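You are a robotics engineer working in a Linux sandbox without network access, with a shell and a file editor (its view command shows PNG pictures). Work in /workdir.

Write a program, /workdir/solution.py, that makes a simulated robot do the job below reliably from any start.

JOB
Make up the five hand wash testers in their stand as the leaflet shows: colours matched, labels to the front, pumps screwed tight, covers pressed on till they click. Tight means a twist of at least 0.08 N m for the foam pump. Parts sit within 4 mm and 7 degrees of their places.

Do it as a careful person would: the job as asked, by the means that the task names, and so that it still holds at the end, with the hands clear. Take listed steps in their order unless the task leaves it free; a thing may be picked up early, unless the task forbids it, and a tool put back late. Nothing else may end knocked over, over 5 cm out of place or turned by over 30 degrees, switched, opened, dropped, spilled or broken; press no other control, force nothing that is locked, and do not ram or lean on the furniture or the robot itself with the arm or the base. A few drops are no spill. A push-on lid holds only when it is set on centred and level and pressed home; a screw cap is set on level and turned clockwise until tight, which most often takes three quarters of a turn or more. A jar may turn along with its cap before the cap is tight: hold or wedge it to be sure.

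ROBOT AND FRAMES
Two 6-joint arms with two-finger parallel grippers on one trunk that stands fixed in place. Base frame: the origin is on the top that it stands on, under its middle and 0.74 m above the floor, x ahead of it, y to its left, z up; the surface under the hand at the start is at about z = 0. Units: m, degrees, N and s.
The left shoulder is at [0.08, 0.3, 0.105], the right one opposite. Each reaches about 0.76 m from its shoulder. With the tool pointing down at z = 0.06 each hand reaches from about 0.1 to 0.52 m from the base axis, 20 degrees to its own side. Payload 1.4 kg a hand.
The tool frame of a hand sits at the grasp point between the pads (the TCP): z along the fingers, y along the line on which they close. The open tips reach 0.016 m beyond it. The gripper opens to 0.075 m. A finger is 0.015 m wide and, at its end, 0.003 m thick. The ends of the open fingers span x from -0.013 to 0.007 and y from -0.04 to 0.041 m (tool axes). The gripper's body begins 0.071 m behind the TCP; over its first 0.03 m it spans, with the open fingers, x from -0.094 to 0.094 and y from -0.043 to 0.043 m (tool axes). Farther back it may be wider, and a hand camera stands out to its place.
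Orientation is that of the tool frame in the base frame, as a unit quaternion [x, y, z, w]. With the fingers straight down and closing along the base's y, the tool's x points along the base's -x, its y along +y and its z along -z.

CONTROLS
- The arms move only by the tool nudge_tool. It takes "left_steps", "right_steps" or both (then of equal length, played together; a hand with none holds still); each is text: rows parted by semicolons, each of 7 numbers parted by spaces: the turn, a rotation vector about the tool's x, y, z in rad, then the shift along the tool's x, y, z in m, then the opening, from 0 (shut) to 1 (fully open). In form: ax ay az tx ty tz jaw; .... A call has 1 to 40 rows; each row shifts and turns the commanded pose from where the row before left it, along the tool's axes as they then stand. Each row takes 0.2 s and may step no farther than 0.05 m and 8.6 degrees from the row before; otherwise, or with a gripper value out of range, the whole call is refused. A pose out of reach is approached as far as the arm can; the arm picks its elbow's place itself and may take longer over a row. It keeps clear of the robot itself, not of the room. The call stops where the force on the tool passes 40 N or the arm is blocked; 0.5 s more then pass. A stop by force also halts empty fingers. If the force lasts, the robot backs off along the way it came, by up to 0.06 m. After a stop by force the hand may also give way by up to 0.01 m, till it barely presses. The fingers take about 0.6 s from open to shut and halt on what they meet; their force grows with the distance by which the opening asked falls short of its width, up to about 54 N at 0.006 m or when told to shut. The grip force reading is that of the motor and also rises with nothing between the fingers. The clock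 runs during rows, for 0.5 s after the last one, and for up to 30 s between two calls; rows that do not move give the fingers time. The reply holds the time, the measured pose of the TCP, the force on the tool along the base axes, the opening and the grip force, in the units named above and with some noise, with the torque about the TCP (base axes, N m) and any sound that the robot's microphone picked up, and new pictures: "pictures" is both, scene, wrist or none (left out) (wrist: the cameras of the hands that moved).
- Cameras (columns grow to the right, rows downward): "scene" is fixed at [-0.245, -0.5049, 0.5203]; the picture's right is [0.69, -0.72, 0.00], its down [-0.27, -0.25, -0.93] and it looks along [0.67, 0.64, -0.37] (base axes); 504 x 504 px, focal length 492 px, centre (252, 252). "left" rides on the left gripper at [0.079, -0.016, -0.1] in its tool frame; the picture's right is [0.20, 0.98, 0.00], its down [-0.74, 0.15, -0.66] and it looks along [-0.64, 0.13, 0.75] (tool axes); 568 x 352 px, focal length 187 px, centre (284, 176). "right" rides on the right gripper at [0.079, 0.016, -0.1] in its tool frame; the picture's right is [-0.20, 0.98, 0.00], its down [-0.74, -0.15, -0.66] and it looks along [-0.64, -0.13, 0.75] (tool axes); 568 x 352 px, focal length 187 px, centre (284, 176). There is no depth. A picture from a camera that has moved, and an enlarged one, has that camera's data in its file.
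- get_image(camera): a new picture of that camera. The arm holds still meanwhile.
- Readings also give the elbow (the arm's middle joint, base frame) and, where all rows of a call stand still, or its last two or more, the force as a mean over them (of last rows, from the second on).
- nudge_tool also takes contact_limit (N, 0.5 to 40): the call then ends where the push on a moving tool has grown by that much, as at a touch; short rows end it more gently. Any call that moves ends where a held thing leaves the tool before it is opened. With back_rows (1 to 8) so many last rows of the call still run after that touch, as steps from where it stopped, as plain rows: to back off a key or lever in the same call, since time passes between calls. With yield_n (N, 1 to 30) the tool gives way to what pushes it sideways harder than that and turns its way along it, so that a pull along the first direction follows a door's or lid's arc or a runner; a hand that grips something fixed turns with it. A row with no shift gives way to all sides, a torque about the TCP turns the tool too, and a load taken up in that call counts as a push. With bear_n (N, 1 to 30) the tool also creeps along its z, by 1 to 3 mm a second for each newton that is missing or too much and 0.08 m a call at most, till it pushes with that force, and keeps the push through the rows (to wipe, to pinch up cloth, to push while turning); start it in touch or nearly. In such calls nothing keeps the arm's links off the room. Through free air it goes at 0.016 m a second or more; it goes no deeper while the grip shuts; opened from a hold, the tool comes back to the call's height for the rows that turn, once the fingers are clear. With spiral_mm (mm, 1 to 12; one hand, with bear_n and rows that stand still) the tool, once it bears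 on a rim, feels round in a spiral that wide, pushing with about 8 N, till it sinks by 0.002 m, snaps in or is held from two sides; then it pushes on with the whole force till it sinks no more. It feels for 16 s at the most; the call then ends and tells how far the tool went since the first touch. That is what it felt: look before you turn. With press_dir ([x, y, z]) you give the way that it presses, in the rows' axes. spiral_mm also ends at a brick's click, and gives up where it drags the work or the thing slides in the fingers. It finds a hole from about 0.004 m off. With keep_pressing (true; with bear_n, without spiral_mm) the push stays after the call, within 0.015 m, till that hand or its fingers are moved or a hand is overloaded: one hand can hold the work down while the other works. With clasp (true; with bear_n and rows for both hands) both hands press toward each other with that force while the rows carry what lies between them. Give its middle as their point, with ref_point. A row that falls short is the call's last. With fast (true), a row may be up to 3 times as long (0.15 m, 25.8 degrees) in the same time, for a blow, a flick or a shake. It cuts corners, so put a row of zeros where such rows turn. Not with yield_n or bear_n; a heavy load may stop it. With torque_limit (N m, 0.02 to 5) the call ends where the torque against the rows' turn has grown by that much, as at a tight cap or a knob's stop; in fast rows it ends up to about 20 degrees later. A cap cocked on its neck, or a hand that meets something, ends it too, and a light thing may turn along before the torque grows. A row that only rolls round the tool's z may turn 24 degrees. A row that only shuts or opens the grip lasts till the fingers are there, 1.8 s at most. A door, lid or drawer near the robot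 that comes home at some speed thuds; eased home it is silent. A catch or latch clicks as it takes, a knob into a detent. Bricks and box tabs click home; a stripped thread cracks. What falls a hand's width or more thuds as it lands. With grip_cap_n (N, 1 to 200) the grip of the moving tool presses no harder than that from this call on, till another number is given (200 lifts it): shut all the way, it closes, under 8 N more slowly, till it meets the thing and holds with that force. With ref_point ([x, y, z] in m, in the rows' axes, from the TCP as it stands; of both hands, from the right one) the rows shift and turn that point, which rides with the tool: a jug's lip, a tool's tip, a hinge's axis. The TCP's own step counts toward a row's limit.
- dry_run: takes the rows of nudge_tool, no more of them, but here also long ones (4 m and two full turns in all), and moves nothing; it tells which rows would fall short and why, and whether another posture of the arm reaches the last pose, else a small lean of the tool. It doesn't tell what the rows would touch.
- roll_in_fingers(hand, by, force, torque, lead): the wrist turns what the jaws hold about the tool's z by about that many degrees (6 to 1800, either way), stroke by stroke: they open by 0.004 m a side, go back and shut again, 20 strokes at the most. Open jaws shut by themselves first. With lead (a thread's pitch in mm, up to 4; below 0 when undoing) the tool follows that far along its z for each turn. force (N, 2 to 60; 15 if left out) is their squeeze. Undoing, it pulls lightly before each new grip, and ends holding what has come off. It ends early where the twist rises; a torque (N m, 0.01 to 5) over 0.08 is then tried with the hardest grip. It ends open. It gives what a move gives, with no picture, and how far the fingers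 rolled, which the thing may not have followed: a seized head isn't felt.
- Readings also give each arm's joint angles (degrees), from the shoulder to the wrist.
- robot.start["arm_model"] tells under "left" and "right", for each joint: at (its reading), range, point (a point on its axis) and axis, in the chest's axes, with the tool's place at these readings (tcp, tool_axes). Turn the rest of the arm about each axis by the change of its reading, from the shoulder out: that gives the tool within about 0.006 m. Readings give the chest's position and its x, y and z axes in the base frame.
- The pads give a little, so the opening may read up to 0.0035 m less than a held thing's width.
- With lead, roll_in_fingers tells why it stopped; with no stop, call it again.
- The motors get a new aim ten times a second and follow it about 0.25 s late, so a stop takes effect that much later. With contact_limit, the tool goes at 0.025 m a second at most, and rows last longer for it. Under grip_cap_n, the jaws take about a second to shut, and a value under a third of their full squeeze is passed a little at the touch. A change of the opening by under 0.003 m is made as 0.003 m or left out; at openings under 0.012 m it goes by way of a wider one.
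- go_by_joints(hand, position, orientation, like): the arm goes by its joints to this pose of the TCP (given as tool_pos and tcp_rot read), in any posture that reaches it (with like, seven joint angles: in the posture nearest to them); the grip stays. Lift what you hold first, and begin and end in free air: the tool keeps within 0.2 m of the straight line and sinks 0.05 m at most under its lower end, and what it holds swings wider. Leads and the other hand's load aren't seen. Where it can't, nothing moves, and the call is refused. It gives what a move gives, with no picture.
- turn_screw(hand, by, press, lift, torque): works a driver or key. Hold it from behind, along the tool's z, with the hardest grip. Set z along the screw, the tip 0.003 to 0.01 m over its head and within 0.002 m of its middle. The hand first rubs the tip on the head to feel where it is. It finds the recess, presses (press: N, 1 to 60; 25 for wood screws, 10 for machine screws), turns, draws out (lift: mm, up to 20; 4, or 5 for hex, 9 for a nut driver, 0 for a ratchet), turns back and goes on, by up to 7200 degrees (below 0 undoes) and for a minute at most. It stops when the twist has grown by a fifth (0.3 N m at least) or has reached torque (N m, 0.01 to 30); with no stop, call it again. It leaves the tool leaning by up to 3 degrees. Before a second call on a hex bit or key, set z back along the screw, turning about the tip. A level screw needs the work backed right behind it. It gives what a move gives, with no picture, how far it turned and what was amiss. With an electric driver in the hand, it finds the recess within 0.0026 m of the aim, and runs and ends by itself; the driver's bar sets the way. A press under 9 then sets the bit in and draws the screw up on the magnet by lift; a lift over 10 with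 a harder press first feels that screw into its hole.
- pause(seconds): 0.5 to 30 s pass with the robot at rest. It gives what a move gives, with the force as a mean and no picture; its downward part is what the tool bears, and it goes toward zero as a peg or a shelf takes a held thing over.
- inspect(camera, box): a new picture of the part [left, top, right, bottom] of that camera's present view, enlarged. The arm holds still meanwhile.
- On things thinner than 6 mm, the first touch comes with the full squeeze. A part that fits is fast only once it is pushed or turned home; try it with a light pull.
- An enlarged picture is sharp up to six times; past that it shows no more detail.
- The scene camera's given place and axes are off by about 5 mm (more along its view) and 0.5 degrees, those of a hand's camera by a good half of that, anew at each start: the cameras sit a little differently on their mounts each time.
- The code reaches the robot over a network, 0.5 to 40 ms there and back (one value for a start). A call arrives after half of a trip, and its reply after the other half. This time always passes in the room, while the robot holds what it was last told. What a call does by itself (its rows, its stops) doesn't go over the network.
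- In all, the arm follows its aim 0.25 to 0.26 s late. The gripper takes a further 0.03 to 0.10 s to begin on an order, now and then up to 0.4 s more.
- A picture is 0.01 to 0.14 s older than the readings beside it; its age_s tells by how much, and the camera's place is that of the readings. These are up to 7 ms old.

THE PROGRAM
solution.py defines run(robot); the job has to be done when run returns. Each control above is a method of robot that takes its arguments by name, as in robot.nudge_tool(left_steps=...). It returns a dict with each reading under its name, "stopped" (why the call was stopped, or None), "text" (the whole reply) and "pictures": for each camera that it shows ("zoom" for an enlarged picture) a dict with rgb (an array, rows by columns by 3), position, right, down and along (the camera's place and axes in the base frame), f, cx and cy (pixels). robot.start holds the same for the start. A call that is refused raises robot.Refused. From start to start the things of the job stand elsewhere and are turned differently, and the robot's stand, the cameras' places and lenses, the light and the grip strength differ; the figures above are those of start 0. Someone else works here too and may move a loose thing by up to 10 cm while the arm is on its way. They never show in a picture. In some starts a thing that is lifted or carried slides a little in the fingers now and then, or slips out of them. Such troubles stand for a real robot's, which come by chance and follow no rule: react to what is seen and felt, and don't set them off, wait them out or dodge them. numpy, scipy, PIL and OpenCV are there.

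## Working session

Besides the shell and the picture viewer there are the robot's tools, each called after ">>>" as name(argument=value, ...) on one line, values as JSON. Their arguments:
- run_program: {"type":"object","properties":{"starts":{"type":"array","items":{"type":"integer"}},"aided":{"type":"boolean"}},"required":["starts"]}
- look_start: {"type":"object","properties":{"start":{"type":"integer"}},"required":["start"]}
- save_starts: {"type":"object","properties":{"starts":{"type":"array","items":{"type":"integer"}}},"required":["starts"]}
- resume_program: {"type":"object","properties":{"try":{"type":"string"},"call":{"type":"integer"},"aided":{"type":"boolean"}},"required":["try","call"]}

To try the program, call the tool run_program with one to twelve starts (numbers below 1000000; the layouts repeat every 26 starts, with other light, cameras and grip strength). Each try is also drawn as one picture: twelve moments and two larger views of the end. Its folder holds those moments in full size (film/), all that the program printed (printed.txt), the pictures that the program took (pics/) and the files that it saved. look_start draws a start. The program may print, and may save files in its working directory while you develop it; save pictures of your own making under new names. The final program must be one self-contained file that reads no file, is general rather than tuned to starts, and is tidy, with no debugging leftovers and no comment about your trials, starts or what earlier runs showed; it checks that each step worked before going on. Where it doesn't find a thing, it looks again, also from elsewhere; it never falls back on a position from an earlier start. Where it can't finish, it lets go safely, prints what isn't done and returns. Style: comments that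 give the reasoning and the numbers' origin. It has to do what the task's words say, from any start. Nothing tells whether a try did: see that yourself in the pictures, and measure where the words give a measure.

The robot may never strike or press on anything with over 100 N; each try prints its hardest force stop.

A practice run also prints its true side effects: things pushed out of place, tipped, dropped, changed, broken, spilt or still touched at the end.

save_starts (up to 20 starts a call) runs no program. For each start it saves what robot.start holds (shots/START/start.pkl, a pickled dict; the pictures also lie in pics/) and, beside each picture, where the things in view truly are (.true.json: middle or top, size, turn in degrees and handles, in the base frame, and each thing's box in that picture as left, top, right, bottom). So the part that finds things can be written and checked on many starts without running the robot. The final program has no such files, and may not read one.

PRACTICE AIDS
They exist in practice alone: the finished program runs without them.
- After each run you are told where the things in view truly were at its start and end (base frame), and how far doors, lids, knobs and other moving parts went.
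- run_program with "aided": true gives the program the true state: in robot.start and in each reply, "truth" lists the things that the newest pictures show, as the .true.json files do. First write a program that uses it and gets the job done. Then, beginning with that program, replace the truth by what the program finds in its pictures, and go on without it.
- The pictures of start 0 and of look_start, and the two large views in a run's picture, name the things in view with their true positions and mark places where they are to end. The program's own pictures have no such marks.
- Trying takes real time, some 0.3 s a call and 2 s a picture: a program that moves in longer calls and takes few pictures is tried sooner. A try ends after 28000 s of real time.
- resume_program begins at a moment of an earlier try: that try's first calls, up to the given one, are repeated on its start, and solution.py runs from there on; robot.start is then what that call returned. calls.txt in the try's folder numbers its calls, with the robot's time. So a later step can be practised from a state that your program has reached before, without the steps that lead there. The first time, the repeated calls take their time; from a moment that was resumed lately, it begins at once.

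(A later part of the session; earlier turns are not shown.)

>>> run_program(starts=[1026,1027,1028,1029,1030,1031,1032,1033,1034,1035,1036,1037])

```text
start 1026: the program ran to its end; ended at 1490 s after 1194 calls; force stops 0; side effects: none; picture: runs/042_start1026/film.png
truly, at the start (base frame, m): tester stand middle [0.308, 0.076, 0.017], turned -86.0 degrees; tester bottle middle [0.605, 0.388, 0.044], turned -131.0 degrees; tester bottle middle [0.337, 0.364, 0.044], turned 57.0 degrees; tester bottle middle [0.508, 0.108, 0.044], turned 34.0 degrees; tester bottle middle [0.488, 0.31, 0.044], turned -1.0 degrees; tester bottle middle [0.506, 0.189, 0.044], turned -65.0 degrees; foam pump middle [0.456, -0.065, 0.065], turned -97.0 degrees; pump cover middle [0.398, 0.223, 0.017], turned -23.0 degrees; foam pump middle [0.438, -0.214, 0.065], turned -47.0 degrees; pump cover middle [0.446, 0.166, 0.017], turned 77.0 degrees; foam pump middle [0.462, -0.016, 0.065], turned 3.0 degrees; pump cover middle [0.507, 0.256, 0.017], turned 80.0 degrees; foam pump middle [0.45, -0.115, 0.065], turned 53.0 degrees; pump cover middle [0.397, 0.087, 0.017], turned -24.0 degrees; foam pump middle [0.444, -0.165, 0.065], turned 103.0 degrees; pump cover middle [0.393, 0.282, 0.017], turned 103.0 degrees
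truly, at the end (base frame, m): tester stand middle [0.308, 0.076, 0.017], turned -86.0 degrees; tester bottle middle [0.296, 0.228, 0.052], turned -85.0 degrees; tester bottle middle [0.302, 0.152, 0.052], turned -86.0 degrees; tester bottle middle [0.308, 0.076, 0.052], turned -86.0 degrees; tester bottle middle [0.314, 0.001, 0.052], turned -86.0 degrees; tester bottle middle [0.319, -0.075, 0.052], turned -85.0 degrees; foam pump middle [0.296, 0.228, 0.075], turned -137.0 degrees; pump cover middle [0.296, 0.228, 0.116], turned 15.0 degrees; foam pump middle [0.302, 0.152, 0.075], turned -152.0 degrees; pump cover middle [0.302, 0.152, 0.116], turned 112.0 degrees; foam pump middle [0.308, 0.076, 0.075], turned -8.0 degrees; pump cover middle [0.308, 0.076, 0.116], turned -2.0 degrees; foam pump middle [0.314, 0.001, 0.075], turned 83.0 degrees; pump cover middle [0.314, 0.001, 0.116], turned 80.0 degrees; foam pump middle [0.319, -0.075, 0.075], turned 126.0 degrees; pump cover middle [0.319, -0.075, 0.116], turned -43.0 degrees
All five testers are made up.
cpu 206 wall 2091

start 1027: the program ran to its end; ended at 1598 s after 1237 calls; force stops 0; side effects: none; picture: runs/042_start1027/film.png
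truly, at the start (base frame, m): tester stand middle [0.288, 0.056, 0.017], turned -78.0 degrees; tester bottle middle [0.559, 0.341, 0.044], turned 144.0 degrees; tester bottle middle [0.42, 0.41, 0.044], turned -84.0 degrees; tester bottle middle [0.489, 0.199, 0.044], turned 112.0 degrees; tester bottle middle [0.487, 0.31, 0.044], turned 90.0 degrees; tester bottle middle [0.263, 0.355, 0.044], turned -14.0 degrees; foam pump middle [0.442, -0.078, 0.065], turned -78.0 degrees; pump cover middle [0.399, 0.231, 0.017], turned 94.0 degrees; pump cover middle [0.4, 0.115, 0.017], turned 75.0 degrees; foam pump middle [0.511, 0.083, 0.022], turned 62.0 degrees; pump cover middle [0.388, 0.3, 0.017], turned 96.0 degrees; foam pump middle [0.452, -0.127, 0.065], turned 72.0 degrees; pump cover middle [0.434, 0.047, 0.017], turned -40.0 degrees; foam pump middle [0.463, -0.176, 0.065], turned 122.0 degrees; pump cover middle [0.354, 0.382, 0.017], turned 81.0 degrees; figure four tile middle [0.41, -0.328, 0.032], turned -90.0 degrees
truly, at the end (base frame, m): tester stand middle [0.288, 0.056, 0.017], turned -78.0 degrees; tester bottle middle [0.255, 0.204, 0.052], turned -77.0 degrees; tester bottle middle [0.272, 0.13, 0.052], turned -78.0 degrees; tester bottle middle [0.288, 0.055, 0.052], turned -77.0 degrees; tester bottle middle [0.321, -0.093, 0.052], turned -78.0 degrees; foam pump middle [0.255, 0.204, 0.075], turned -168.0 degrees; pump cover middle [0.255, 0.204, 0.116], turned 22.0 degrees; foam pump middle [0.272, 0.13, 0.075], turned 129.0 degrees; pump cover middle [0.272, 0.13, 0.116], turned 79.0 degrees; foam pump middle [0.288, 0.055, 0.075], turned -101.0 degrees; pump cover middle [0.288, 0.055, 0.116], turned 60.0 degrees; foam pump middle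 [0.305, -0.018, 0.075], turned 108.0 degrees; pump cover middle [0.305, -0.018, 0.116], turned 0.0 degrees; foam pump middle [0.321, -0.093, 0.075], turned -88.0 degrees; pump cover middle [0.321, -0.093, 0.116], turned 56.0 degrees; figure four tile middle [0.41, -0.328, 0.032], turned -90.0 degrees
something is in the left hand's way
All five testers are made up.
cpu 239 wall 2235

start 1028: the program ran to its end; ended at 1469 s after 1153 calls; force stops 0; side effects: none; picture: runs/042_start1028/film.png
truly, at the start (base frame, m): tester stand middle [0.205, 0.035, 0.017], turned -91.0 degrees; tester bottle middle [0.422, 0.324, 0.044], turned -78.0 degrees; tester bottle middle [0.236, 0.381, 0.044], turned 112.0 degrees; tester bottle middle [0.407, 0.122, 0.044], turned -87.0 degrees; tester bottle middle [0.488, 0.376, 0.044], turned 133.0 degrees; tester bottle middle [0.402, 0.24, 0.044], turned 37.0 degrees; foam pump middle [0.361, -0.062, 0.065], turned -93.0 degrees; pump cover middle [0.276, 0.229, 0.017], turned 82.0 degrees; foam pump middle [0.365, -0.256, 0.022], turned 34.0 degrees; pump cover middle [0.283, 0.173, 0.017], turned 69.0 degrees; foam pump middle [0.363, -0.012, 0.065], turned 7.0 degrees; pump cover middle [0.317, 0.293, 0.017], turned 74.0 degrees; foam pump middle [0.358, -0.112, 0.065], turned 57.0 degrees; pump cover middle [0.331, 0.102, 0.017], turned 75.0 degrees; foam pump middle [0.356, -0.162, 0.065], turned 107.0 degrees; pump cover middle [0.352, 0.376, 0.017], turned 159.0 degrees
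truly, at the end (base frame, m): tester stand middle [0.205, 0.035, 0.017], turned -91.0 degrees; tester bottle middle [0.206, 0.186, 0.052], turned -91.0 degrees; tester bottle middle [0.206, 0.111, 0.052], turned -91.0 degrees; tester bottle middle [0.205, 0.035, 0.052], turned -91.0 degrees; tester bottle middle [0.204, -0.042, 0.052], turned -91.0 degrees; tester bottle middle [0.204, -0.118, 0.052], turned -91.0 degrees; foam pump middle [0.206, 0.186, 0.075], turned 119.0 degrees; pump cover middle [0.206, 0.186, 0.116], turned 64.0 degrees; foam pump middle [0.206, 0.111, 0.075], turned 62.0 degrees; pump cover middle [0.206, 0.111, 0.116], turned 75.0 degrees; foam pump middle [0.205, 0.035, 0.075], turned 8.0 degrees; pump cover middle [0.205, 0.035, 0.116], turned -55.0 degrees; foam pump middle [0.204, -0.042, 0.075], turned 66.0 degrees; pump cover middle [0.204, -0.042, 0.116], turned 92.0 degrees; foam pump middle [0.204, -0.118, 0.075], turned 114.0 degrees; pump cover middle [0.204, -0.118, 0.116], turned 75.0 degrees
the blue cover is not as it was
All five testers are made up.
cpu 208 wall 2065

start 1029: the program ran to its end; ended at 1414 s after 1138 calls; force stops 0; side effects: none; picture: runs/042_start1029/film.png
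truly, at the start (base frame, m): tester stand middle [0.223, 0.166, 0.017], turned -92.0 degrees; tester bottle middle [0.311, 0.064, 0.044], turned 136.0 degrees; tester bottle middle [0.416, 0.389, 0.044], turned -28.0 degrees; tester bottle middle [0.352, 0.15, 0.044], turned -6.0 degrees; tester bottle middle [0.406, 0.295, 0.044], turned 118.0 degrees; tester bottle middle [0.172, 0.417, 0.044], turned 89.0 degrees; foam pump middle [0.406, 0.036, 0.065], turned -91.0 degrees; pump cover middle [0.335, 0.332, 0.017], turned 85.0 degrees; foam pump middle [0.383, -0.178, 0.018], turned -155.0 degrees; pump cover middle [0.335, 0.258, 0.017], turned -37.0 degrees; foam pump middle [0.407, 0.086, 0.065], turned 9.0 degrees; pump cover middle [0.317, 0.39, 0.017], turned 82.0 degrees; foam pump middle [0.405, -0.014, 0.065], turned 59.0 degrees; pump cover middle [0.347, 0.203, 0.017], turned 96.0 degrees; foam pump middle [0.404, -0.064, 0.065], turned 109.0 degrees; pump cover middle [0.361, 0.459, 0.017], turned -173.0 degrees
truly, at the end (base frame, m): tester stand middle [0.223, 0.166, 0.017], turned -92.0 degrees; tester bottle middle [0.226, 0.319, 0.052], turned -91.0 degrees; tester bottle middle [0.224, 0.243, 0.052], turned -91.0 degrees; tester bottle middle [0.223, 0.167, 0.052], turned -91.0 degrees; tester bottle middle [0.221, 0.09, 0.052], turned -91.0 degrees; tester bottle middle [0.218, 0.014, 0.052], turned -92.0 degrees; foam pump middle [0.226, 0.319, 0.075], turned 58.0 degrees; pump cover middle [0.226, 0.319, 0.116], turned 105.0 degrees; foam pump middle [0.224, 0.243, 0.075], turned 82.0 degrees; pump cover middle [0.224, 0.243, 0.116], turned -119.0 degrees; foam pump middle [0.223, 0.167, 0.075], turned -11.0 degrees; pump cover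 middle [0.223, 0.167, 0.116], turned 35.0 degrees; foam pump middle [0.221, 0.09, 0.075], turned 52.0 degrees; pump cover middle [0.221, 0.09, 0.116], turned -20.0 degrees; foam pump middle [0.218, 0.014, 0.075], turned 118.0 degrees; pump cover middle [0.218, 0.014, 0.116], turned 130.0 degrees
All five testers are made up.
cpu 188 wall 2004

start 1030: the program ran to its end; ended at 1430 s after 1095 calls; force stops 0; side effects: none; picture: runs/042_start1030/film.png
truly, at the start (base frame, m): tester stand middle [0.242, 0.087, 0.017], turned -104.0 degrees; tester bottle middle [0.481, 0.092, 0.044], turned 16.0 degrees; tester bottle middle [0.448, 0.333, 0.044], turned -100.0 degrees; tester bottle middle [0.225, -0.229, 0.044], turned -146.0 degrees; tester bottle middle [0.533, 0.333, 0.044], turned 143.0 degrees; tester bottle middle [0.445, 0.251, 0.044], turned 144.0 degrees; foam pump middle [0.457, -0.08, 0.065], turned -98.0 degrees; pump cover middle [0.414, 0.189, 0.017], turned 87.0 degrees; foam pump middle [0.436, -0.229, 0.065], turned -48.0 degrees; pump cover middle [0.36, 0.223, 0.017], turned -65.0 degrees; foam pump middle [0.464, -0.031, 0.065], turned 2.0 degrees; pump cover middle [0.361, 0.329, 0.017], turned 89.0 degrees; foam pump middle [0.45, -0.13, 0.065], turned 52.0 degrees; pump cover middle [0.368, 0.053, 0.017], turned -93.0 degrees; foam pump middle [0.443, -0.179, 0.065], turned 102.0 degrees; pump cover middle [0.292, 0.356, 0.017], turned -123.0 degrees
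truly, at the end (base frame, m): tester stand middle [0.242, 0.087, 0.017], turned -104.0 degrees; tester bottle middle [0.278, 0.234, 0.052], turned -104.0 degrees; tester bottle middle [0.261, 0.16, 0.052], turned -104.0 degrees; tester bottle middle [0.242, 0.087, 0.052], turned -103.0 degrees; tester bottle middle [0.225, 0.014, 0.052], turned -104.0 degrees; tester bottle middle [0.206, -0.061, 0.052], turned -102.0 degrees; foam pump middle [0.278, 0.234, 0.075], turned -115.0 degrees; pump cover middle [0.278, 0.234, 0.116], turned 120.0 degrees; foam pump middle [0.261, 0.16, 0.075], turned -125.0 degrees; pump cover middle [0.261, 0.16, 0.116], turned -134.0 degrees; foam pump middle [0.242, 0.087, 0.075], turned -12.0 degrees; pump cover middle [0.242, 0.087, 0.116], turned 50.0 degrees; foam pump middle [0.225, 0.014, 0.075], turned 52.0 degrees; pump cover middle [0.225, 0.014, 0.116], turned -77.0 degrees; foam pump middle [0.206, -0.061, 0.075], turned 101.0 degrees; pump cover middle [0.206, -0.061, 0.116], turned 146.0 degrees
the yellow cover is not as it was
All five testers are made up.
cpu 204 wall 2015

start 1031: the program ran to its end; ended at 1607 s after 1330 calls; force stops 0; side effects: none; picture: runs/042_start1031/film.png
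truly, at the start (base frame, m): tester stand middle [0.226, 0.069, 0.017], turned -89.0 degrees; tester bottle middle [0.414, 0.138, 0.044], turned 115.0 degrees; tester bottle middle [0.217, 0.373, 0.044], turned 110.0 degrees; tester bottle middle [0.323, 0.097, 0.044], turned 145.0 degrees; tester bottle middle [0.392, 0.323, 0.044], turned -170.0 degrees; tester bottle middle [0.399, 0.262, 0.044], turned -83.0 degrees; foam pump middle [0.363, -0.099, 0.065], turned -93.0 degrees; pump cover middle [0.245, 0.302, 0.017], turned 76.0 degrees; foam pump middle [0.355, -0.249, 0.065], turned -43.0 degrees; pump cover middle [0.324, 0.172, 0.017], turned 86.0 degrees; foam pump middle [0.366, -0.049, 0.065], turned 7.0 degrees; pump cover middle [0.323, 0.27, 0.017], turned 95.0 degrees; foam pump middle [0.361, -0.149, 0.065], turned 57.0 degrees; pump cover middle [0.36, 0.028, 0.017], turned 116.0 degrees; foam pump middle [0.358, -0.199, 0.065], turned 107.0 degrees; pump cover middle [0.351, 0.389, 0.017], turned 89.0 degrees
truly, at the end (base frame, m): tester stand middle [0.226, 0.069, 0.017], turned -89.0 degrees; tester bottle middle [0.224, 0.221, 0.052], turned -89.0 degrees; tester bottle middle [0.225, 0.145, 0.052], turned -89.0 degrees; tester bottle middle [0.226, 0.07, 0.052], turned -88.0 degrees; tester bottle middle [0.228, -0.006, 0.052], turned -89.0 degrees; tester bottle middle [0.229, -0.082, 0.052], turned -89.0 degrees; foam pump middle [0.224, 0.221, 0.075], turned -160.0 degrees; pump cover middle [0.224, 0.221, 0.116], turned -54.0 degrees; foam pump middle [0.225, 0.145, 0.075], turned -123.0 degrees; pump cover middle [0.225, 0.145, 0.116], turned 60.0 degrees; foam pump middle [0.226, 0.07, 0.075], turned 13.0 degrees; pump cover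 middle [0.226, 0.07, 0.116], turned 63.0 degrees; foam pump middle [0.228, -0.006, 0.075], turned 63.0 degrees; pump cover middle [0.228, -0.006, 0.116], turned 170.0 degrees; foam pump middle [0.229, -0.082, 0.075], turned 166.0 degrees; pump cover middle [0.229, -0.082, 0.116], turned -43.0 degrees
the yellow cover is not as it was
All five testers are made up.
cpu 230 wall 2252

start 1032: the program ran to its end; ended at 1467 s after 1208 calls; force stops 0; side effects: none; picture: runs/042_start1032/film.png
truly, at the start (base frame, m): tester stand middle [0.215, 0.16, 0.017], turned -85.0 degrees; tester bottle middle [0.344, 0.448, 0.044], turned 31.0 degrees; tester bottle middle [0.489, 0.462, 0.044], turned 127.0 degrees; tester bottle middle [0.422, 0.246, 0.044], turned -56.0 degrees; tester bottle middle [0.391, 0.345, 0.044], turned -40.0 degrees; tester bottle middle [0.163, 0.42, 0.044], turned 65.0 degrees; foam pump middle [0.382, 0.04, 0.065], turned -92.0 degrees; pump cover middle [0.302, 0.328, 0.017], turned -112.0 degrees; foam pump middle [0.376, -0.11, 0.065], turned -42.0 degrees; pump cover middle [0.353, 0.152, 0.017], turned 102.0 degrees; foam pump middle [0.383, 0.09, 0.065], turned 8.0 degrees; foam pump middle [0.38, -0.01, 0.065], turned 58.0 degrees; pump cover middle [0.349, 0.213, 0.017], turned 121.0 degrees; foam pump middle [0.378, -0.06, 0.065], turned 108.0 degrees; pump cover middle [0.251, 0.471, 0.017], turned -1.0 degrees; figure one tile middle [0.356, -0.312, 0.032], turned -90.0 degrees
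truly, at the end (base frame, m): tester stand middle [0.215, 0.16, 0.017], turned -85.0 degrees; tester bottle middle [0.202, 0.312, 0.052], turned -84.0 degrees; tester bottle middle [0.209, 0.236, 0.052], turned -84.0 degrees; tester bottle middle [0.215, 0.16, 0.052], turned -85.0 degrees; tester bottle middle [0.222, 0.085, 0.052], turned -84.0 degrees; tester bottle middle [0.228, 0.01, 0.052], turned -85.0 degrees; foam pump middle [0.202, 0.312, 0.075], turned -55.0 degrees; pump cover middle [0.202, 0.312, 0.116], turned -78.0 degrees; foam pump middle [0.209, 0.236, 0.075], turned 39.0 degrees; pump cover middle [0.209, 0.236, 0.116], turned -1.0 degrees; foam pump middle [0.215, 0.16, 0.075], turned -82.0 degrees; pump cover middle [0.215, 0.16, 0.116], turned 78.0 degrees; foam pump middle [0.222, 0.085, 0.075], turned 45.0 degrees; pump cover middle [0.222, 0.085, 0.116], turned 65.0 degrees; foam pump middle [0.228, 0.01, 0.075], turned 108.0 degrees; pump cover middle [0.228, 0.01, 0.116], turned -110.0 degrees
the right arm was held up
All five testers are made up.
cpu 239 wall 2135

start 1033: the program ran to its end; ended at 1490 s after 1186 calls; force stops 0; side effects: none; picture: runs/042_start1033/film.png
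truly, at the start (base frame, m): tester stand middle [0.29, 0.117, 0.017], turned -90.0 degrees; tester bottle middle [0.197, 0.078, 0.044], turned -124.0 degrees; tester bottle middle [0.245, 0.353, 0.044], turned -80.0 degrees; tester bottle middle [0.466, 0.112, 0.044], turned 135.0 degrees; tester bottle middle [0.335, 0.42, 0.044], turned 180.0 degrees; tester bottle middle [0.566, 0.344, 0.044], turned 48.0 degrees; foam pump middle [0.468, -0.073, 0.065], turned -90.0 degrees; pump cover middle [0.411, 0.214, 0.017], turned 88.0 degrees; foam pump middle [0.445, -0.277, 0.02], turned -87.0 degrees; pump cover middle [0.385, 0.155, 0.017], turned 96.0 degrees; foam pump middle [0.468, -0.023, 0.065], turned 10.0 degrees; pump cover middle [0.415, 0.279, 0.017], turned -178.0 degrees; foam pump middle [0.468, -0.123, 0.065], turned 60.0 degrees; pump cover middle [0.42, 0.049, 0.017], turned 75.0 degrees; foam pump middle [0.469, -0.173, 0.065], turned 110.0 degrees; pump cover middle [0.393, 0.38, 0.017], turned 26.0 degrees
truly, at the end (base frame, m): tester stand middle [0.29, 0.117, 0.017], turned -90.0 degrees; tester bottle middle [0.291, 0.268, 0.052], turned -90.0 degrees; tester bottle middle [0.29, 0.192, 0.052], turned -91.0 degrees; tester bottle middle [0.29, 0.117, 0.052], turned -90.0 degrees; tester bottle middle [0.29, 0.04, 0.052], turned -90.0 degrees; tester bottle middle [0.288, -0.035, 0.052], turned -91.0 degrees; foam pump middle [0.291, 0.268, 0.075], turned -82.0 degrees; pump cover middle [0.291, 0.268, 0.116], turned 130.0 degrees; foam pump middle [0.29, 0.192, 0.075], turned -149.0 degrees; pump cover middle [0.29, 0.192, 0.116], turned 114.0 degrees; foam pump middle [0.29, 0.117, 0.075], turned -29.0 degrees; pump cover middle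 [0.29, 0.117, 0.116], turned 100.0 degrees; foam pump middle [0.29, 0.04, 0.075], turned 79.0 degrees; pump cover middle [0.29, 0.04, 0.116], turned 110.0 degrees; foam pump middle [0.288, -0.035, 0.075], turned 121.0 degrees; pump cover middle [0.288, -0.035, 0.116], turned -19.0 degrees
All five testers are made up.
cpu 222 wall 2106

start 1034: the program ran to its end; ended at 1417 s after 1131 calls; force stops 0; side effects: none; picture: runs/042_start1034/film.png
truly, at the start (base frame, m): tester stand middle [0.297, 0.045, 0.017], turned -92.0 degrees; tester bottle middle [0.498, 0.226, 0.044], turned 36.0 degrees; tester bottle middle [0.523, 0.325, 0.044], turned -30.0 degrees; tester bottle middle [0.29, 0.33, 0.044], turned -29.0 degrees; tester bottle middle [0.516, 0.12, 0.044], turned 32.0 degrees; tester bottle middle [0.354, 0.407, 0.044], turned 178.0 degrees; foam pump middle [0.5, -0.055, 0.065], turned -90.0 degrees; pump cover middle [0.414, 0.213, 0.017], turned 83.0 degrees; foam pump middle [0.473, -0.257, 0.022], turned -152.0 degrees; pump cover middle [0.383, 0.158, 0.017], turned 113.0 degrees; foam pump middle [0.5, -0.005, 0.065], turned 10.0 degrees; pump cover middle [0.375, 0.303, 0.017], turned 76.0 degrees; foam pump middle [0.5, -0.105, 0.065], turned 60.0 degrees; pump cover middle [0.409, 0.1, 0.017], turned 99.0 degrees; foam pump middle [0.5, -0.155, 0.065], turned 110.0 degrees; pump cover middle [0.458, 0.371, 0.017], turned 80.0 degrees
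truly, at the end (base frame, m): tester stand middle [0.297, 0.045, 0.017], turned -92.0 degrees; tester bottle middle [0.303, 0.196, 0.052], turned -92.0 degrees; tester bottle middle [0.299, 0.121, 0.052], turned -92.0 degrees; tester bottle middle [0.297, 0.045, 0.052], turned -91.0 degrees; tester bottle middle [0.294, -0.03, 0.052], turned -92.0 degrees; tester bottle middle [0.292, -0.107, 0.052], turned -92.0 degrees; foam pump middle [0.303, 0.196, 0.075], turned -116.0 degrees; pump cover middle [0.303, 0.196, 0.116], turned 113.0 degrees; foam pump middle [0.299, 0.121, 0.075], turned -151.0 degrees; pump cover middle [0.299, 0.121, 0.116], turned 155.0 degrees; foam pump middle [0.297, 0.045, 0.075], turned -35.0 degrees; pump cover middle [0.297, 0.045, 0.116], turned 47.0 degrees; foam pump middle [0.294, -0.03, 0.075], turned 100.0 degrees; pump cover middle [0.294, -0.03, 0.116], turned 121.0 degrees; foam pump middle [0.292, -0.107, 0.075], turned 146.0 degrees; pump cover middle [0.292, -0.107, 0.116], turned 10.0 degrees
All five testers are made up.
cpu 219 wall 2033

start 1035: the program ran to its end; ended at 1501 s after 1227 calls; force stops 0; side effects: none; picture: runs/042_start1035/film.png
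truly, at the start (base frame, m): tester stand middle [0.258, 0.066, 0.017], turned -97.0 degrees; tester bottle middle [0.464, 0.366, 0.044], turned 151.0 degrees; tester bottle middle [0.468, 0.29, 0.044], turned -81.0 degrees; tester bottle middle [0.384, 0.037, 0.044], turned 20.0 degrees; tester bottle middle [0.543, 0.345, 0.044], turned -141.0 degrees; tester bottle middle [0.462, 0.069, 0.044], turned 11.0 degrees; foam pump middle [0.406, -0.091, 0.065], turned -82.0 degrees; pump cover middle [0.397, 0.221, 0.017], turned 75.0 degrees; foam pump middle [0.426, -0.239, 0.065], turned -32.0 degrees; pump cover middle [0.352, 0.155, 0.017], turned 85.0 degrees; foam pump middle [0.399, -0.041, 0.065], turned 18.0 degrees; pump cover middle [0.456, 0.192, 0.017], turned 95.0 degrees; foam pump middle [0.412, -0.14, 0.065], turned 68.0 degrees; pump cover middle [0.361, 0.101, 0.017], turned 103.0 degrees; foam pump middle [0.419, -0.19, 0.065], turned 118.0 degrees; pump cover middle [0.299, 0.308, 0.017], turned 107.0 degrees
truly, at the end (base frame, m): tester stand middle [0.258, 0.066, 0.017], turned -97.0 degrees; tester bottle middle [0.277, 0.217, 0.052], turned -96.0 degrees; tester bottle middle [0.267, 0.142, 0.052], turned -97.0 degrees; tester bottle middle [0.258, 0.066, 0.052], turned -98.0 degrees; tester bottle middle [0.248, -0.01, 0.052], turned -96.0 degrees; tester bottle middle [0.239, -0.085, 0.052], turned -96.0 degrees; foam pump middle [0.277, 0.217, 0.075], turned -119.0 degrees; pump cover middle [0.277, 0.217, 0.116], turned 90.0 degrees; foam pump middle [0.267, 0.142, 0.075], turned -26.0 degrees; pump cover middle [0.267, 0.142, 0.116], turned 128.0 degrees; foam pump middle [0.258, 0.066, 0.075], turned -3.0 degrees; pump cover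 middle [0.258, 0.066, 0.116], turned 40.0 degrees; foam pump middle [0.248, -0.01, 0.075], turned 75.0 degrees; pump cover middle [0.248, -0.01, 0.116], turned 150.0 degrees; foam pump middle [0.239, -0.085, 0.075], turned 131.0 degrees; pump cover middle [0.239, -0.085, 0.116], turned 44.0 degrees
All five testers are made up.
cpu 201 wall 2026

start 1036: the program ran to its end; ended at 1336 s after 1032 calls; force stops 0; side effects: none; picture: runs/042_start1036/film.png
truly, at the start (base frame, m): tester stand middle [0.202, 0.044, 0.017], turned -80.0 degrees; tester bottle middle [0.41, 0.151, 0.044], turned -102.0 degrees; tester bottle middle [0.479, 0.378, 0.044], turned -34.0 degrees; tester bottle middle [0.314, -0.019, 0.044], turned -49.0 degrees; tester bottle middle [0.4, 0.332, 0.044], turned -34.0 degrees; tester bottle middle [0.406, 0.23, 0.044], turned -135.0 degrees; foam pump middle [0.414, -0.036, 0.065], turned -88.0 degrees; pump cover middle [0.277, 0.29, 0.017], turned 117.0 degrees; foam pump middle [0.418, -0.186, 0.065], turned -38.0 degrees; pump cover middle [0.301, 0.17, 0.017], turned 93.0 degrees; foam pump middle [0.413, 0.014, 0.065], turned 12.0 degrees; pump cover middle [0.332, 0.225, 0.017], turned 107.0 degrees; foam pump middle [0.416, -0.086, 0.065], turned 62.0 degrees; pump cover middle [0.341, 0.094, 0.017], turned -140.0 degrees; foam pump middle [0.417, -0.136, 0.065], turned 112.0 degrees; pump cover middle [0.237, 0.392, 0.017], turned 100.0 degrees
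truly, at the end (base frame, m): tester stand middle [0.202, 0.044, 0.017], turned -80.0 degrees; tester bottle middle [0.176, 0.193, 0.052], turned -81.0 degrees; tester bottle middle [0.189, 0.119, 0.052], turned -80.0 degrees; tester bottle middle [0.202, 0.043, 0.052], turned -80.0 degrees; tester bottle middle [0.215, -0.031, 0.052], turned -79.0 degrees; tester bottle middle [0.228, -0.107, 0.052], turned -80.0 degrees; foam pump middle [0.176, 0.193, 0.075], turned -94.0 degrees; pump cover middle [0.176, 0.193, 0.116], turned 67.0 degrees; foam pump middle [0.189, 0.119, 0.075], turned -28.0 degrees; pump cover middle [0.189, 0.119, 0.116], turned 88.0 degrees; foam pump middle [0.202, 0.043, 0.075], turned 8.0 degrees; pump cover middle [0.202, 0.043, 0.116], turned 39.0 degrees; foam pump middle [0.215, -0.031, 0.075], turned 87.0 degrees; pump cover middle [0.215, -0.031, 0.116], turned 160.0 degrees; foam pump middle [0.228, -0.107, 0.075], turned -60.0 degrees; pump cover middle [0.228, -0.107, 0.116], turned -170.0 degrees
All five testers are made up.
cpu 159 wall 1817

start 1037: the program ran to its end; ended at 1328 s after 1021 calls; force stops 0; side effects: none; picture: runs/042_start1037/film.png
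truly, at the start (base frame, m): tester stand middle [0.196, 0.062, 0.017], turned 93.0 degrees; tester bottle middle [0.334, 0.144, 0.044], turned -89.0 degrees; tester bottle middle [0.467, 0.372, 0.044], turned -158.0 degrees; tester bottle middle [0.338, 0.076, 0.044], turned -83.0 degrees; tester bottle middle [0.083, 0.095, 0.044], turned 59.0 degrees; tester bottle middle [0.357, 0.265, 0.044], turned -82.0 degrees; foam pump middle [0.321, -0.053, 0.065], turned -95.0 degrees; pump cover middle [0.229, 0.299, 0.017], turned -144.0 degrees; foam pump middle [0.307, -0.202, 0.065], turned -45.0 degrees; pump cover middle [0.285, 0.216, 0.017], turned 64.0 degrees; foam pump middle [0.326, -0.003, 0.065], turned 5.0 degrees; pump cover middle [0.295, 0.274, 0.017], turned 76.0 degrees; foam pump middle [0.317, -0.103, 0.065], turned 55.0 degrees; pump cover middle [0.279, 0.104, 0.017], turned -146.0 degrees; foam pump middle [0.312, -0.153, 0.065], turned 105.0 degrees; pump cover middle [0.37, 0.329, 0.017], turned 79.0 degrees
truly, at the end (base frame, m): tester stand middle [0.196, 0.062, 0.017], turned 93.0 degrees; tester bottle middle [0.204, -0.09, 0.052], turned 93.0 degrees; tester bottle middle [0.2, -0.014, 0.052], turned 94.0 degrees; tester bottle middle [0.196, 0.062, 0.052], turned 94.0 degrees; tester bottle middle [0.193, 0.137, 0.052], turned 93.0 degrees; tester bottle middle [0.189, 0.214, 0.052], turned 94.0 degrees; foam pump middle [0.204, -0.09, 0.075], turned -86.0 degrees; pump cover middle [0.204, -0.09, 0.116], turned -156.0 degrees; foam pump middle [0.2, -0.014, 0.075], turned -36.0 degrees; pump cover middle [0.2, -0.014, 0.116], turned 71.0 degrees; foam pump middle [0.196, 0.062, 0.075], turned -44.0 degrees; pump cover middle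 [0.196, 0.062, 0.116], turned -41.0 degrees; foam pump middle [0.193, 0.137, 0.075], turned 55.0 degrees; pump cover middle [0.193, 0.137, 0.116], turned -130.0 degrees; foam pump middle [0.189, 0.214, 0.075], turned 105.0 degrees; pump cover middle [0.189, 0.214, 0.116], turned 36.0 degrees
All five testers are made up.
cpu 160 wall 1808
```

View /workdir/runs/042_start1027/film.png

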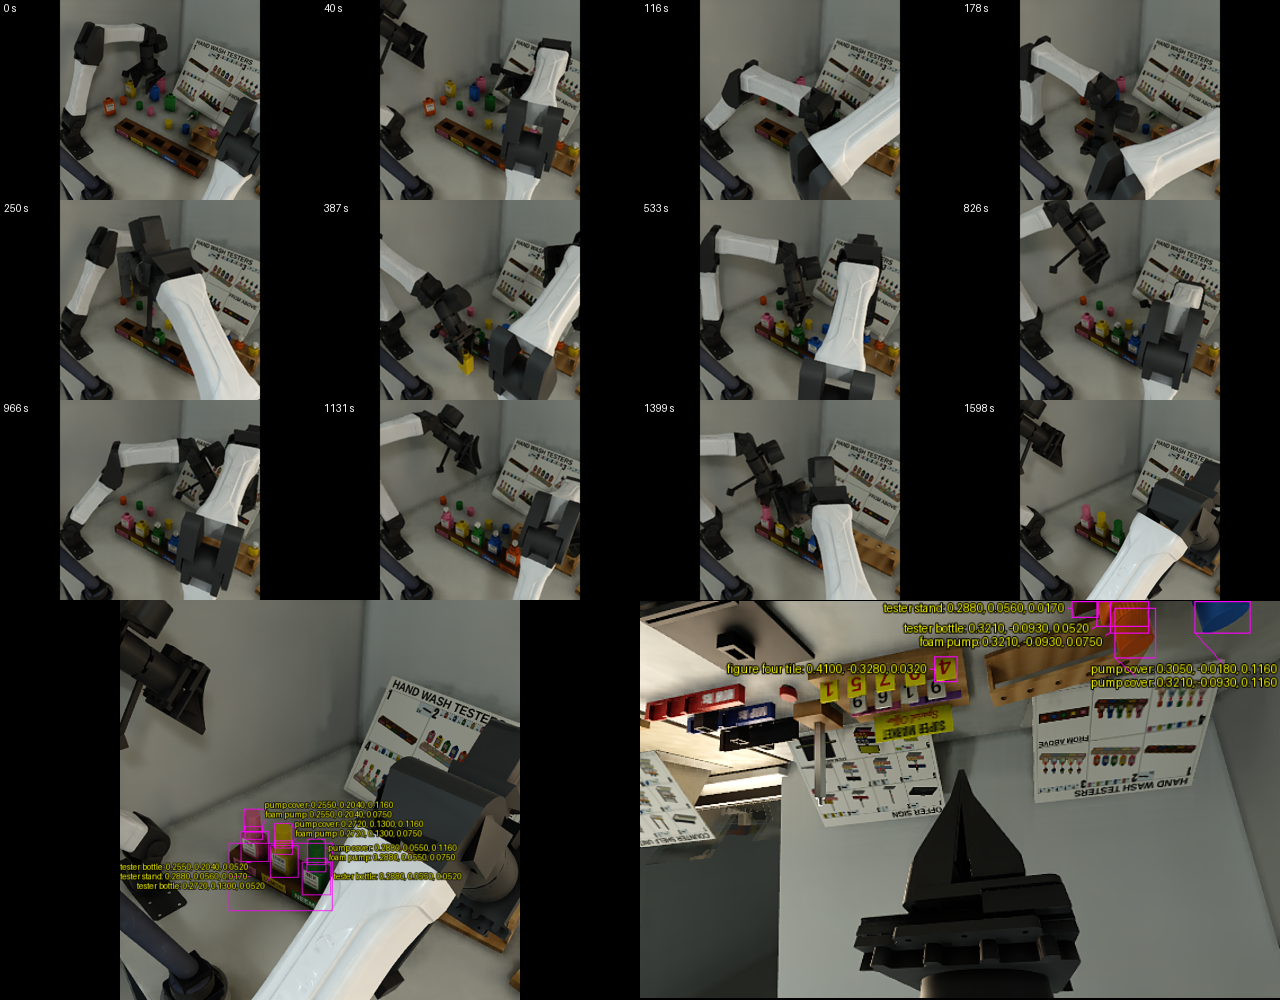

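```bash
cd /workdir; cat /tmp/d11.txt | cut -c1-200; for r in runs/042_*; do grep -h '!!\|RELOCATE\|MOVED\|CAUGHT\|NOT ON\|slid' $r/trace.txt | cut -c1-110 | sed "s/^/${r: -4} /" | head -12; done | head -70
```

```text
26 L 2 False 28s <<no hand can bring the >> <<no hand can bring the >> <<no hand can bring the >>
41 L 13 False 40s cl1.3 > bl10.1 > bl6.0 <<the left arm has no cl>> bl8.5 <<the left arm has no cl>>
ok 48 of 50
1026   841s c630     slid 1.0 -0.9 -2.1 / -0.4 -0.8 -0.9 share 0.57 
1026   968s c697 !! send the left arm stopped: stopped in row 14 (left hand): the held thing left the tool; the com
1026   983s c705 !! send the left arm stopped: stopped in row 10 (left hand): the held thing left the tool; the com
1027   136s c83 !! take something is in the left hand's way
1027   206s c131     slid 0.7 1.5 -2.2 / 0.0 0.5 -1.6 share 0.77 
1027   399s c301   RELOCATE yellow bottle 0.47 False
1027   466s c372   RELOCATE green pump 0.4 True
1027   466s c372   MOVED green pump True -4.0 -2.1 -0.4 / -0.0 0.0 4.2 [195.  81.] 
1027   496s c396     slid 2.3 0.5 -1.6 / -0.1 -0.4 0.7 share 0.56 
1027  1128s c793   RELOCATE yellow pump 0.44 False
1027  1531s c1175     slid -4.6 1.5 9.8 / 1.7 9.3 -1.2 share 0.47 
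1027  1535s c1179     slid 3.9 -1.1 -8.3 / -0.6 -10.5 0.8 share 0.64 
1027  1550s c1195     slid 1.8 -0.5 -4.1 / 0.2 3.4 -0.1 share 0.3 
1027  1550s c1195   gate 13.0 CAUGHT n 0 -1.9 4.4 16.4 / 3.3 1.2 -0.0 
1027  1559s c1204     slid 0.0 -0.1 -0.1 / -0.2 -0.6 0.0 share 0.34 
1028    80s c39   MOVED yellow cover False 0.0 0.0 0.0 / 0.0 0.0 0.0 [21.  1.] 
1028   154s c121     slid 1.0 -0.1 -1.9 / -0.8 -3.7 -1.7 share 0.46 
1028   288s c252   RELOCATE yellow pump 0.49 True
1028   288s c252   MOVED yellow pump True -1.7 0.2 -5.9 / 0.3 -5.5 -0.4 [46. 25.] 
1028   516s c404     slid 1.2 -0.2 4.1 / -0.0 -0.7 0.9 share 0.65 
1028  1209s c884   gate 1.0 CAUGHT n 1 0.6 -2.3 8.0 / 0.3 0.3 0.3 
1028  1264s c940   MOVED blue cover False 0.0 0.0 0.0 / 0.0 0.0 0.0 [103.   0.] 
1028  1264s c940 !! take the blue cover is not as it was
1028  1422s c1107   gate 1.0 CAUGHT n 0 -0.4 -4.1 9.3 / -0.5 -0.0 0.0 
1029   228s c194   RELOCATE rack 0.13 True
1029   290s c260     slid 0.6 -0.7 -4.4 / -0.7 -4.1 -0.9 share 0.47 
1029   290s c260   gate 33.0 CAUGHT n 1 -0.4 -3.9 37.5 / -4.1 -0.5 1.0 
1029   304s c276     slid 0.6 0.6 2.1 / 0.3 11.2 -1.4 share 0.55 
1029   304s c276   gate 14.0 CAUGHT n 0 0.8 6.0 23.8 / 9.9 -0.6 1.6 
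1029  1146s c820     slid 0.2 0.3 -0.0 / -0.4 -0.8 4.0 share 0.83 
1030   819s c585   gate 77.0 CAUGHT n 3 -4.4 1.4 77.7 / 0.1 0.2 0.4 
1030  1188s c841   MOVED yellow cover False 0.0 0.0 0.0 / 0.0 0.0 0.0 [153.   0.] 
1030  1188s c841 !! take the yellow cover is not as it was
1030  1274s c943     slid -0.3 -0.1 0.1 / 0.3 -0.3 0.2 share 0.32 
1030  1276s c945     slid -0.0 0.0 0.0 / 0.0 0.0 0.0 share 0.17 
1030  1339s c1003     slid -0.3 -0.0 -0.0 / -0.0 -0.3 0.0 share 0.29 
1031    82s c43   RELOCATE green bottle 0.38 False
1031   115s c83   gate 33.0 CAUGHT n 6 -1.2 -2.8 33.0 / -0.4 -0.0 -0.1 
1031   133s c113   gate 33.0 CAUGHT n 4 -2.5 -2.8 34.5 / -0.5 0.0 -0.1 
1031   287s c262   RELOCATE green bottle 0.37 False
1031  1252s c964   MOVED yellow cover False 0.0 0.0 0.0 / 0.0 0.0 0.0 [148.   0.] 
1031  1252s c964 !! take the yellow cover is not as it was
1031  1419s c1144     slid 0.7 -0.1 -0.5 / 0.1 0.8 0.1 share 0.34 
1031  1421s c1146     slid 0.1 -0.0 -0.3 / 0.0 0.4 0.0 share 0.34 
1031  1423s c1148     slid -2.1 -0.3 -4.7 / -0.2 2.0 -0.1 share 0.32 
1031  1423s c1148   gate 1.0 CAUGHT n 0 -0.7 0.5 5.1 / 2.0 1.0 0.2 
1031  1426s c1150     slid 4.3 -0.6 -0.7 / -1.5 -9.6 0.1 share 0.45 
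1031  1433s c1157     slid -2.2 0.8 4.4 / 1.8 9.0 -0.2 share 0.66 
1032    97s c59     slid 0.9 -0.1 2.6 / 0.3 -2.3 -0.1 share 0.66 
1032  1008s c753 !! follow the right arm was held up
1032  1069s c813   gate 77.0 CAUGHT n 4 -5.0 1.4 78.7 / -0.2 0.6 0.1 
1033   176s c148     slid 1.3 0.0 4.0 / -0.5 -3.5 -1.5 share 0.6 
1033   214s c191     slid -2.8 0.4 -0.7 / 0.1 0.9 0.7 share 0.54 
1033   365s c336   RELOCATE yellow pump 0.47 True
1033   365s c336   MOVED yellow pump True -0.4 -0.8 -4.4 / -14.1 3.9 1.1 [269. 128.] 
1033  1056s c755     slid 2.4 -0.2 0.8 / 0.3 -0.4 0.4 share 0.77 
1033  1214s c870     slid 0.4 -0.1 -0.6 / 0.1 5.6 -0.4 share 0.83 
1033  1214s c870   gate 13.0 CAUGHT n 1 0.7 -1.4 25.1 / 0.7 3.1 0.1 
1035   308s c272   gate 33.0 CAUGHT n 4 -1.5 2.9 30.5 / 0.5 0.3 -0.0 
1035  1292s c996   gate 13.0 CAUGHT n 6 -2.4 -2.6 12.7 / -0.4 0.3 -0.2 
1035  1306s c1016   gate 1.0 CAUGHT n 0 1.2 -1.6 8.0 / -0.3 -0.3 0.2 
1035  1456s c1183   gate 13.0 CAUGHT n 0 -0.6 -1.9 25.8 / -1.1 -0.6 -0.4 
1036  1278s c976   RELOCATE stand 0.1 False
```

```bash
cd /workdir; (timeout 575 python3 dev/t46.py p 12 22 > /tmp/d12.txt 2>&1 & timeout 575 python3 dev/t46.py b 13 30 > /tmp/d13.txt 2>&1; wait); cat /tmp/d12.txt /tmp/d13.txt | cut -c1-200; cat dev/m8.py; awk 'length>120' src/*.py | wc -l
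```

```text
3 L 15 False 8s <<no hand can bring the >> <<no hand can bring the >> <<no hand can bring the >>
8 L 4 False 9s <<no hand can bring the >> <<no hand can bring the >> <<no hand can bring the >>
16 L 14 False 9s cl0.3 > <<no hand can bring the >> <<no hand can bring the >> <<no hand can bring the >>
21 L 6 False 11s cl0.0 > <<no hand can bring the >> <<no hand can bring the >> <<no hand can bring the >>
ok 18 of 22
2 L 2 False 15s <<no hand can bring the >> <<no hand can bring the >> <<no hand can bring the >>
20 L 4 False 13s <<no hand can bring the >> <<no hand can bring the >> <<no hand can bring the >>
ok 28 of 30
# practice only: opens the jaws during some carries
DROP={'bottle':2,'pump':1,'cover':2}; _D={'travel':False}
_send=Arm.send; _travel=Surveyor.travel
def _tr(s,arm,*a,**k):
    if 'rng' not in _D:
        rng=_D['rng']=np.random.default_rng(int(s.world.robot.start['pictures']['scene']['rgb'].sum()))
        _D['set']={f'{c} {kind}' for kind,n in DROP.items() for c in rng.permutation(COLOURS)[:n]}
    _D['travel']=arm
    try: return _travel(s,arm,*a,**k)
    finally: _D['travel']=None
def _sd(s,aims,**k):
    p=s.held
    if p is not None and _D['travel'] is s and p.name in _D['set'] and len(aims)>6:
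        _D['set'].discard(p.name); n=_D['rng'].integers(2,min(len(aims)-3,9)); path=[s.aim]
        for a in aims[:n+3]: path+=s.steps(path[-1],a)
        (key,text),=s.as_text(path).items()
        rows=[r if i<n else ' '.join(r.split()[:6]+[str(min(1,(s.width+.008)/.075))]) for i,r in enumerate(text.split('; '))]
        s.heed(s.robot.nudge_tool(**{key:'; '.join(rows)},pictures='none')); s.aim,s.aim_known=s.q,False
        raise Stopped(f'DROP {p.name}')
    return _send(s,aims,**k)
Arm.send=_sd; Surveyor.travel=_tr
39
```

```bash
cd /workdir && ls && wc -l src/*.py
```

```text
beliefs
dev
pics
runs
shots
solution.py
src
start0
stills
   126 src/10_geom.py
   199 src/20_shapes.py
   194 src/30_picture.py
    81 src/40_chain.py
   186 src/50_belief.py
   260 src/60_arm.py
   189 src/70_search.py
   313 src/75_world.py
   318 src/80_plan.py
   193 src/85_survey.py
   140 src/90_handle.py
   173 src/95_job.py
  2372 total
```

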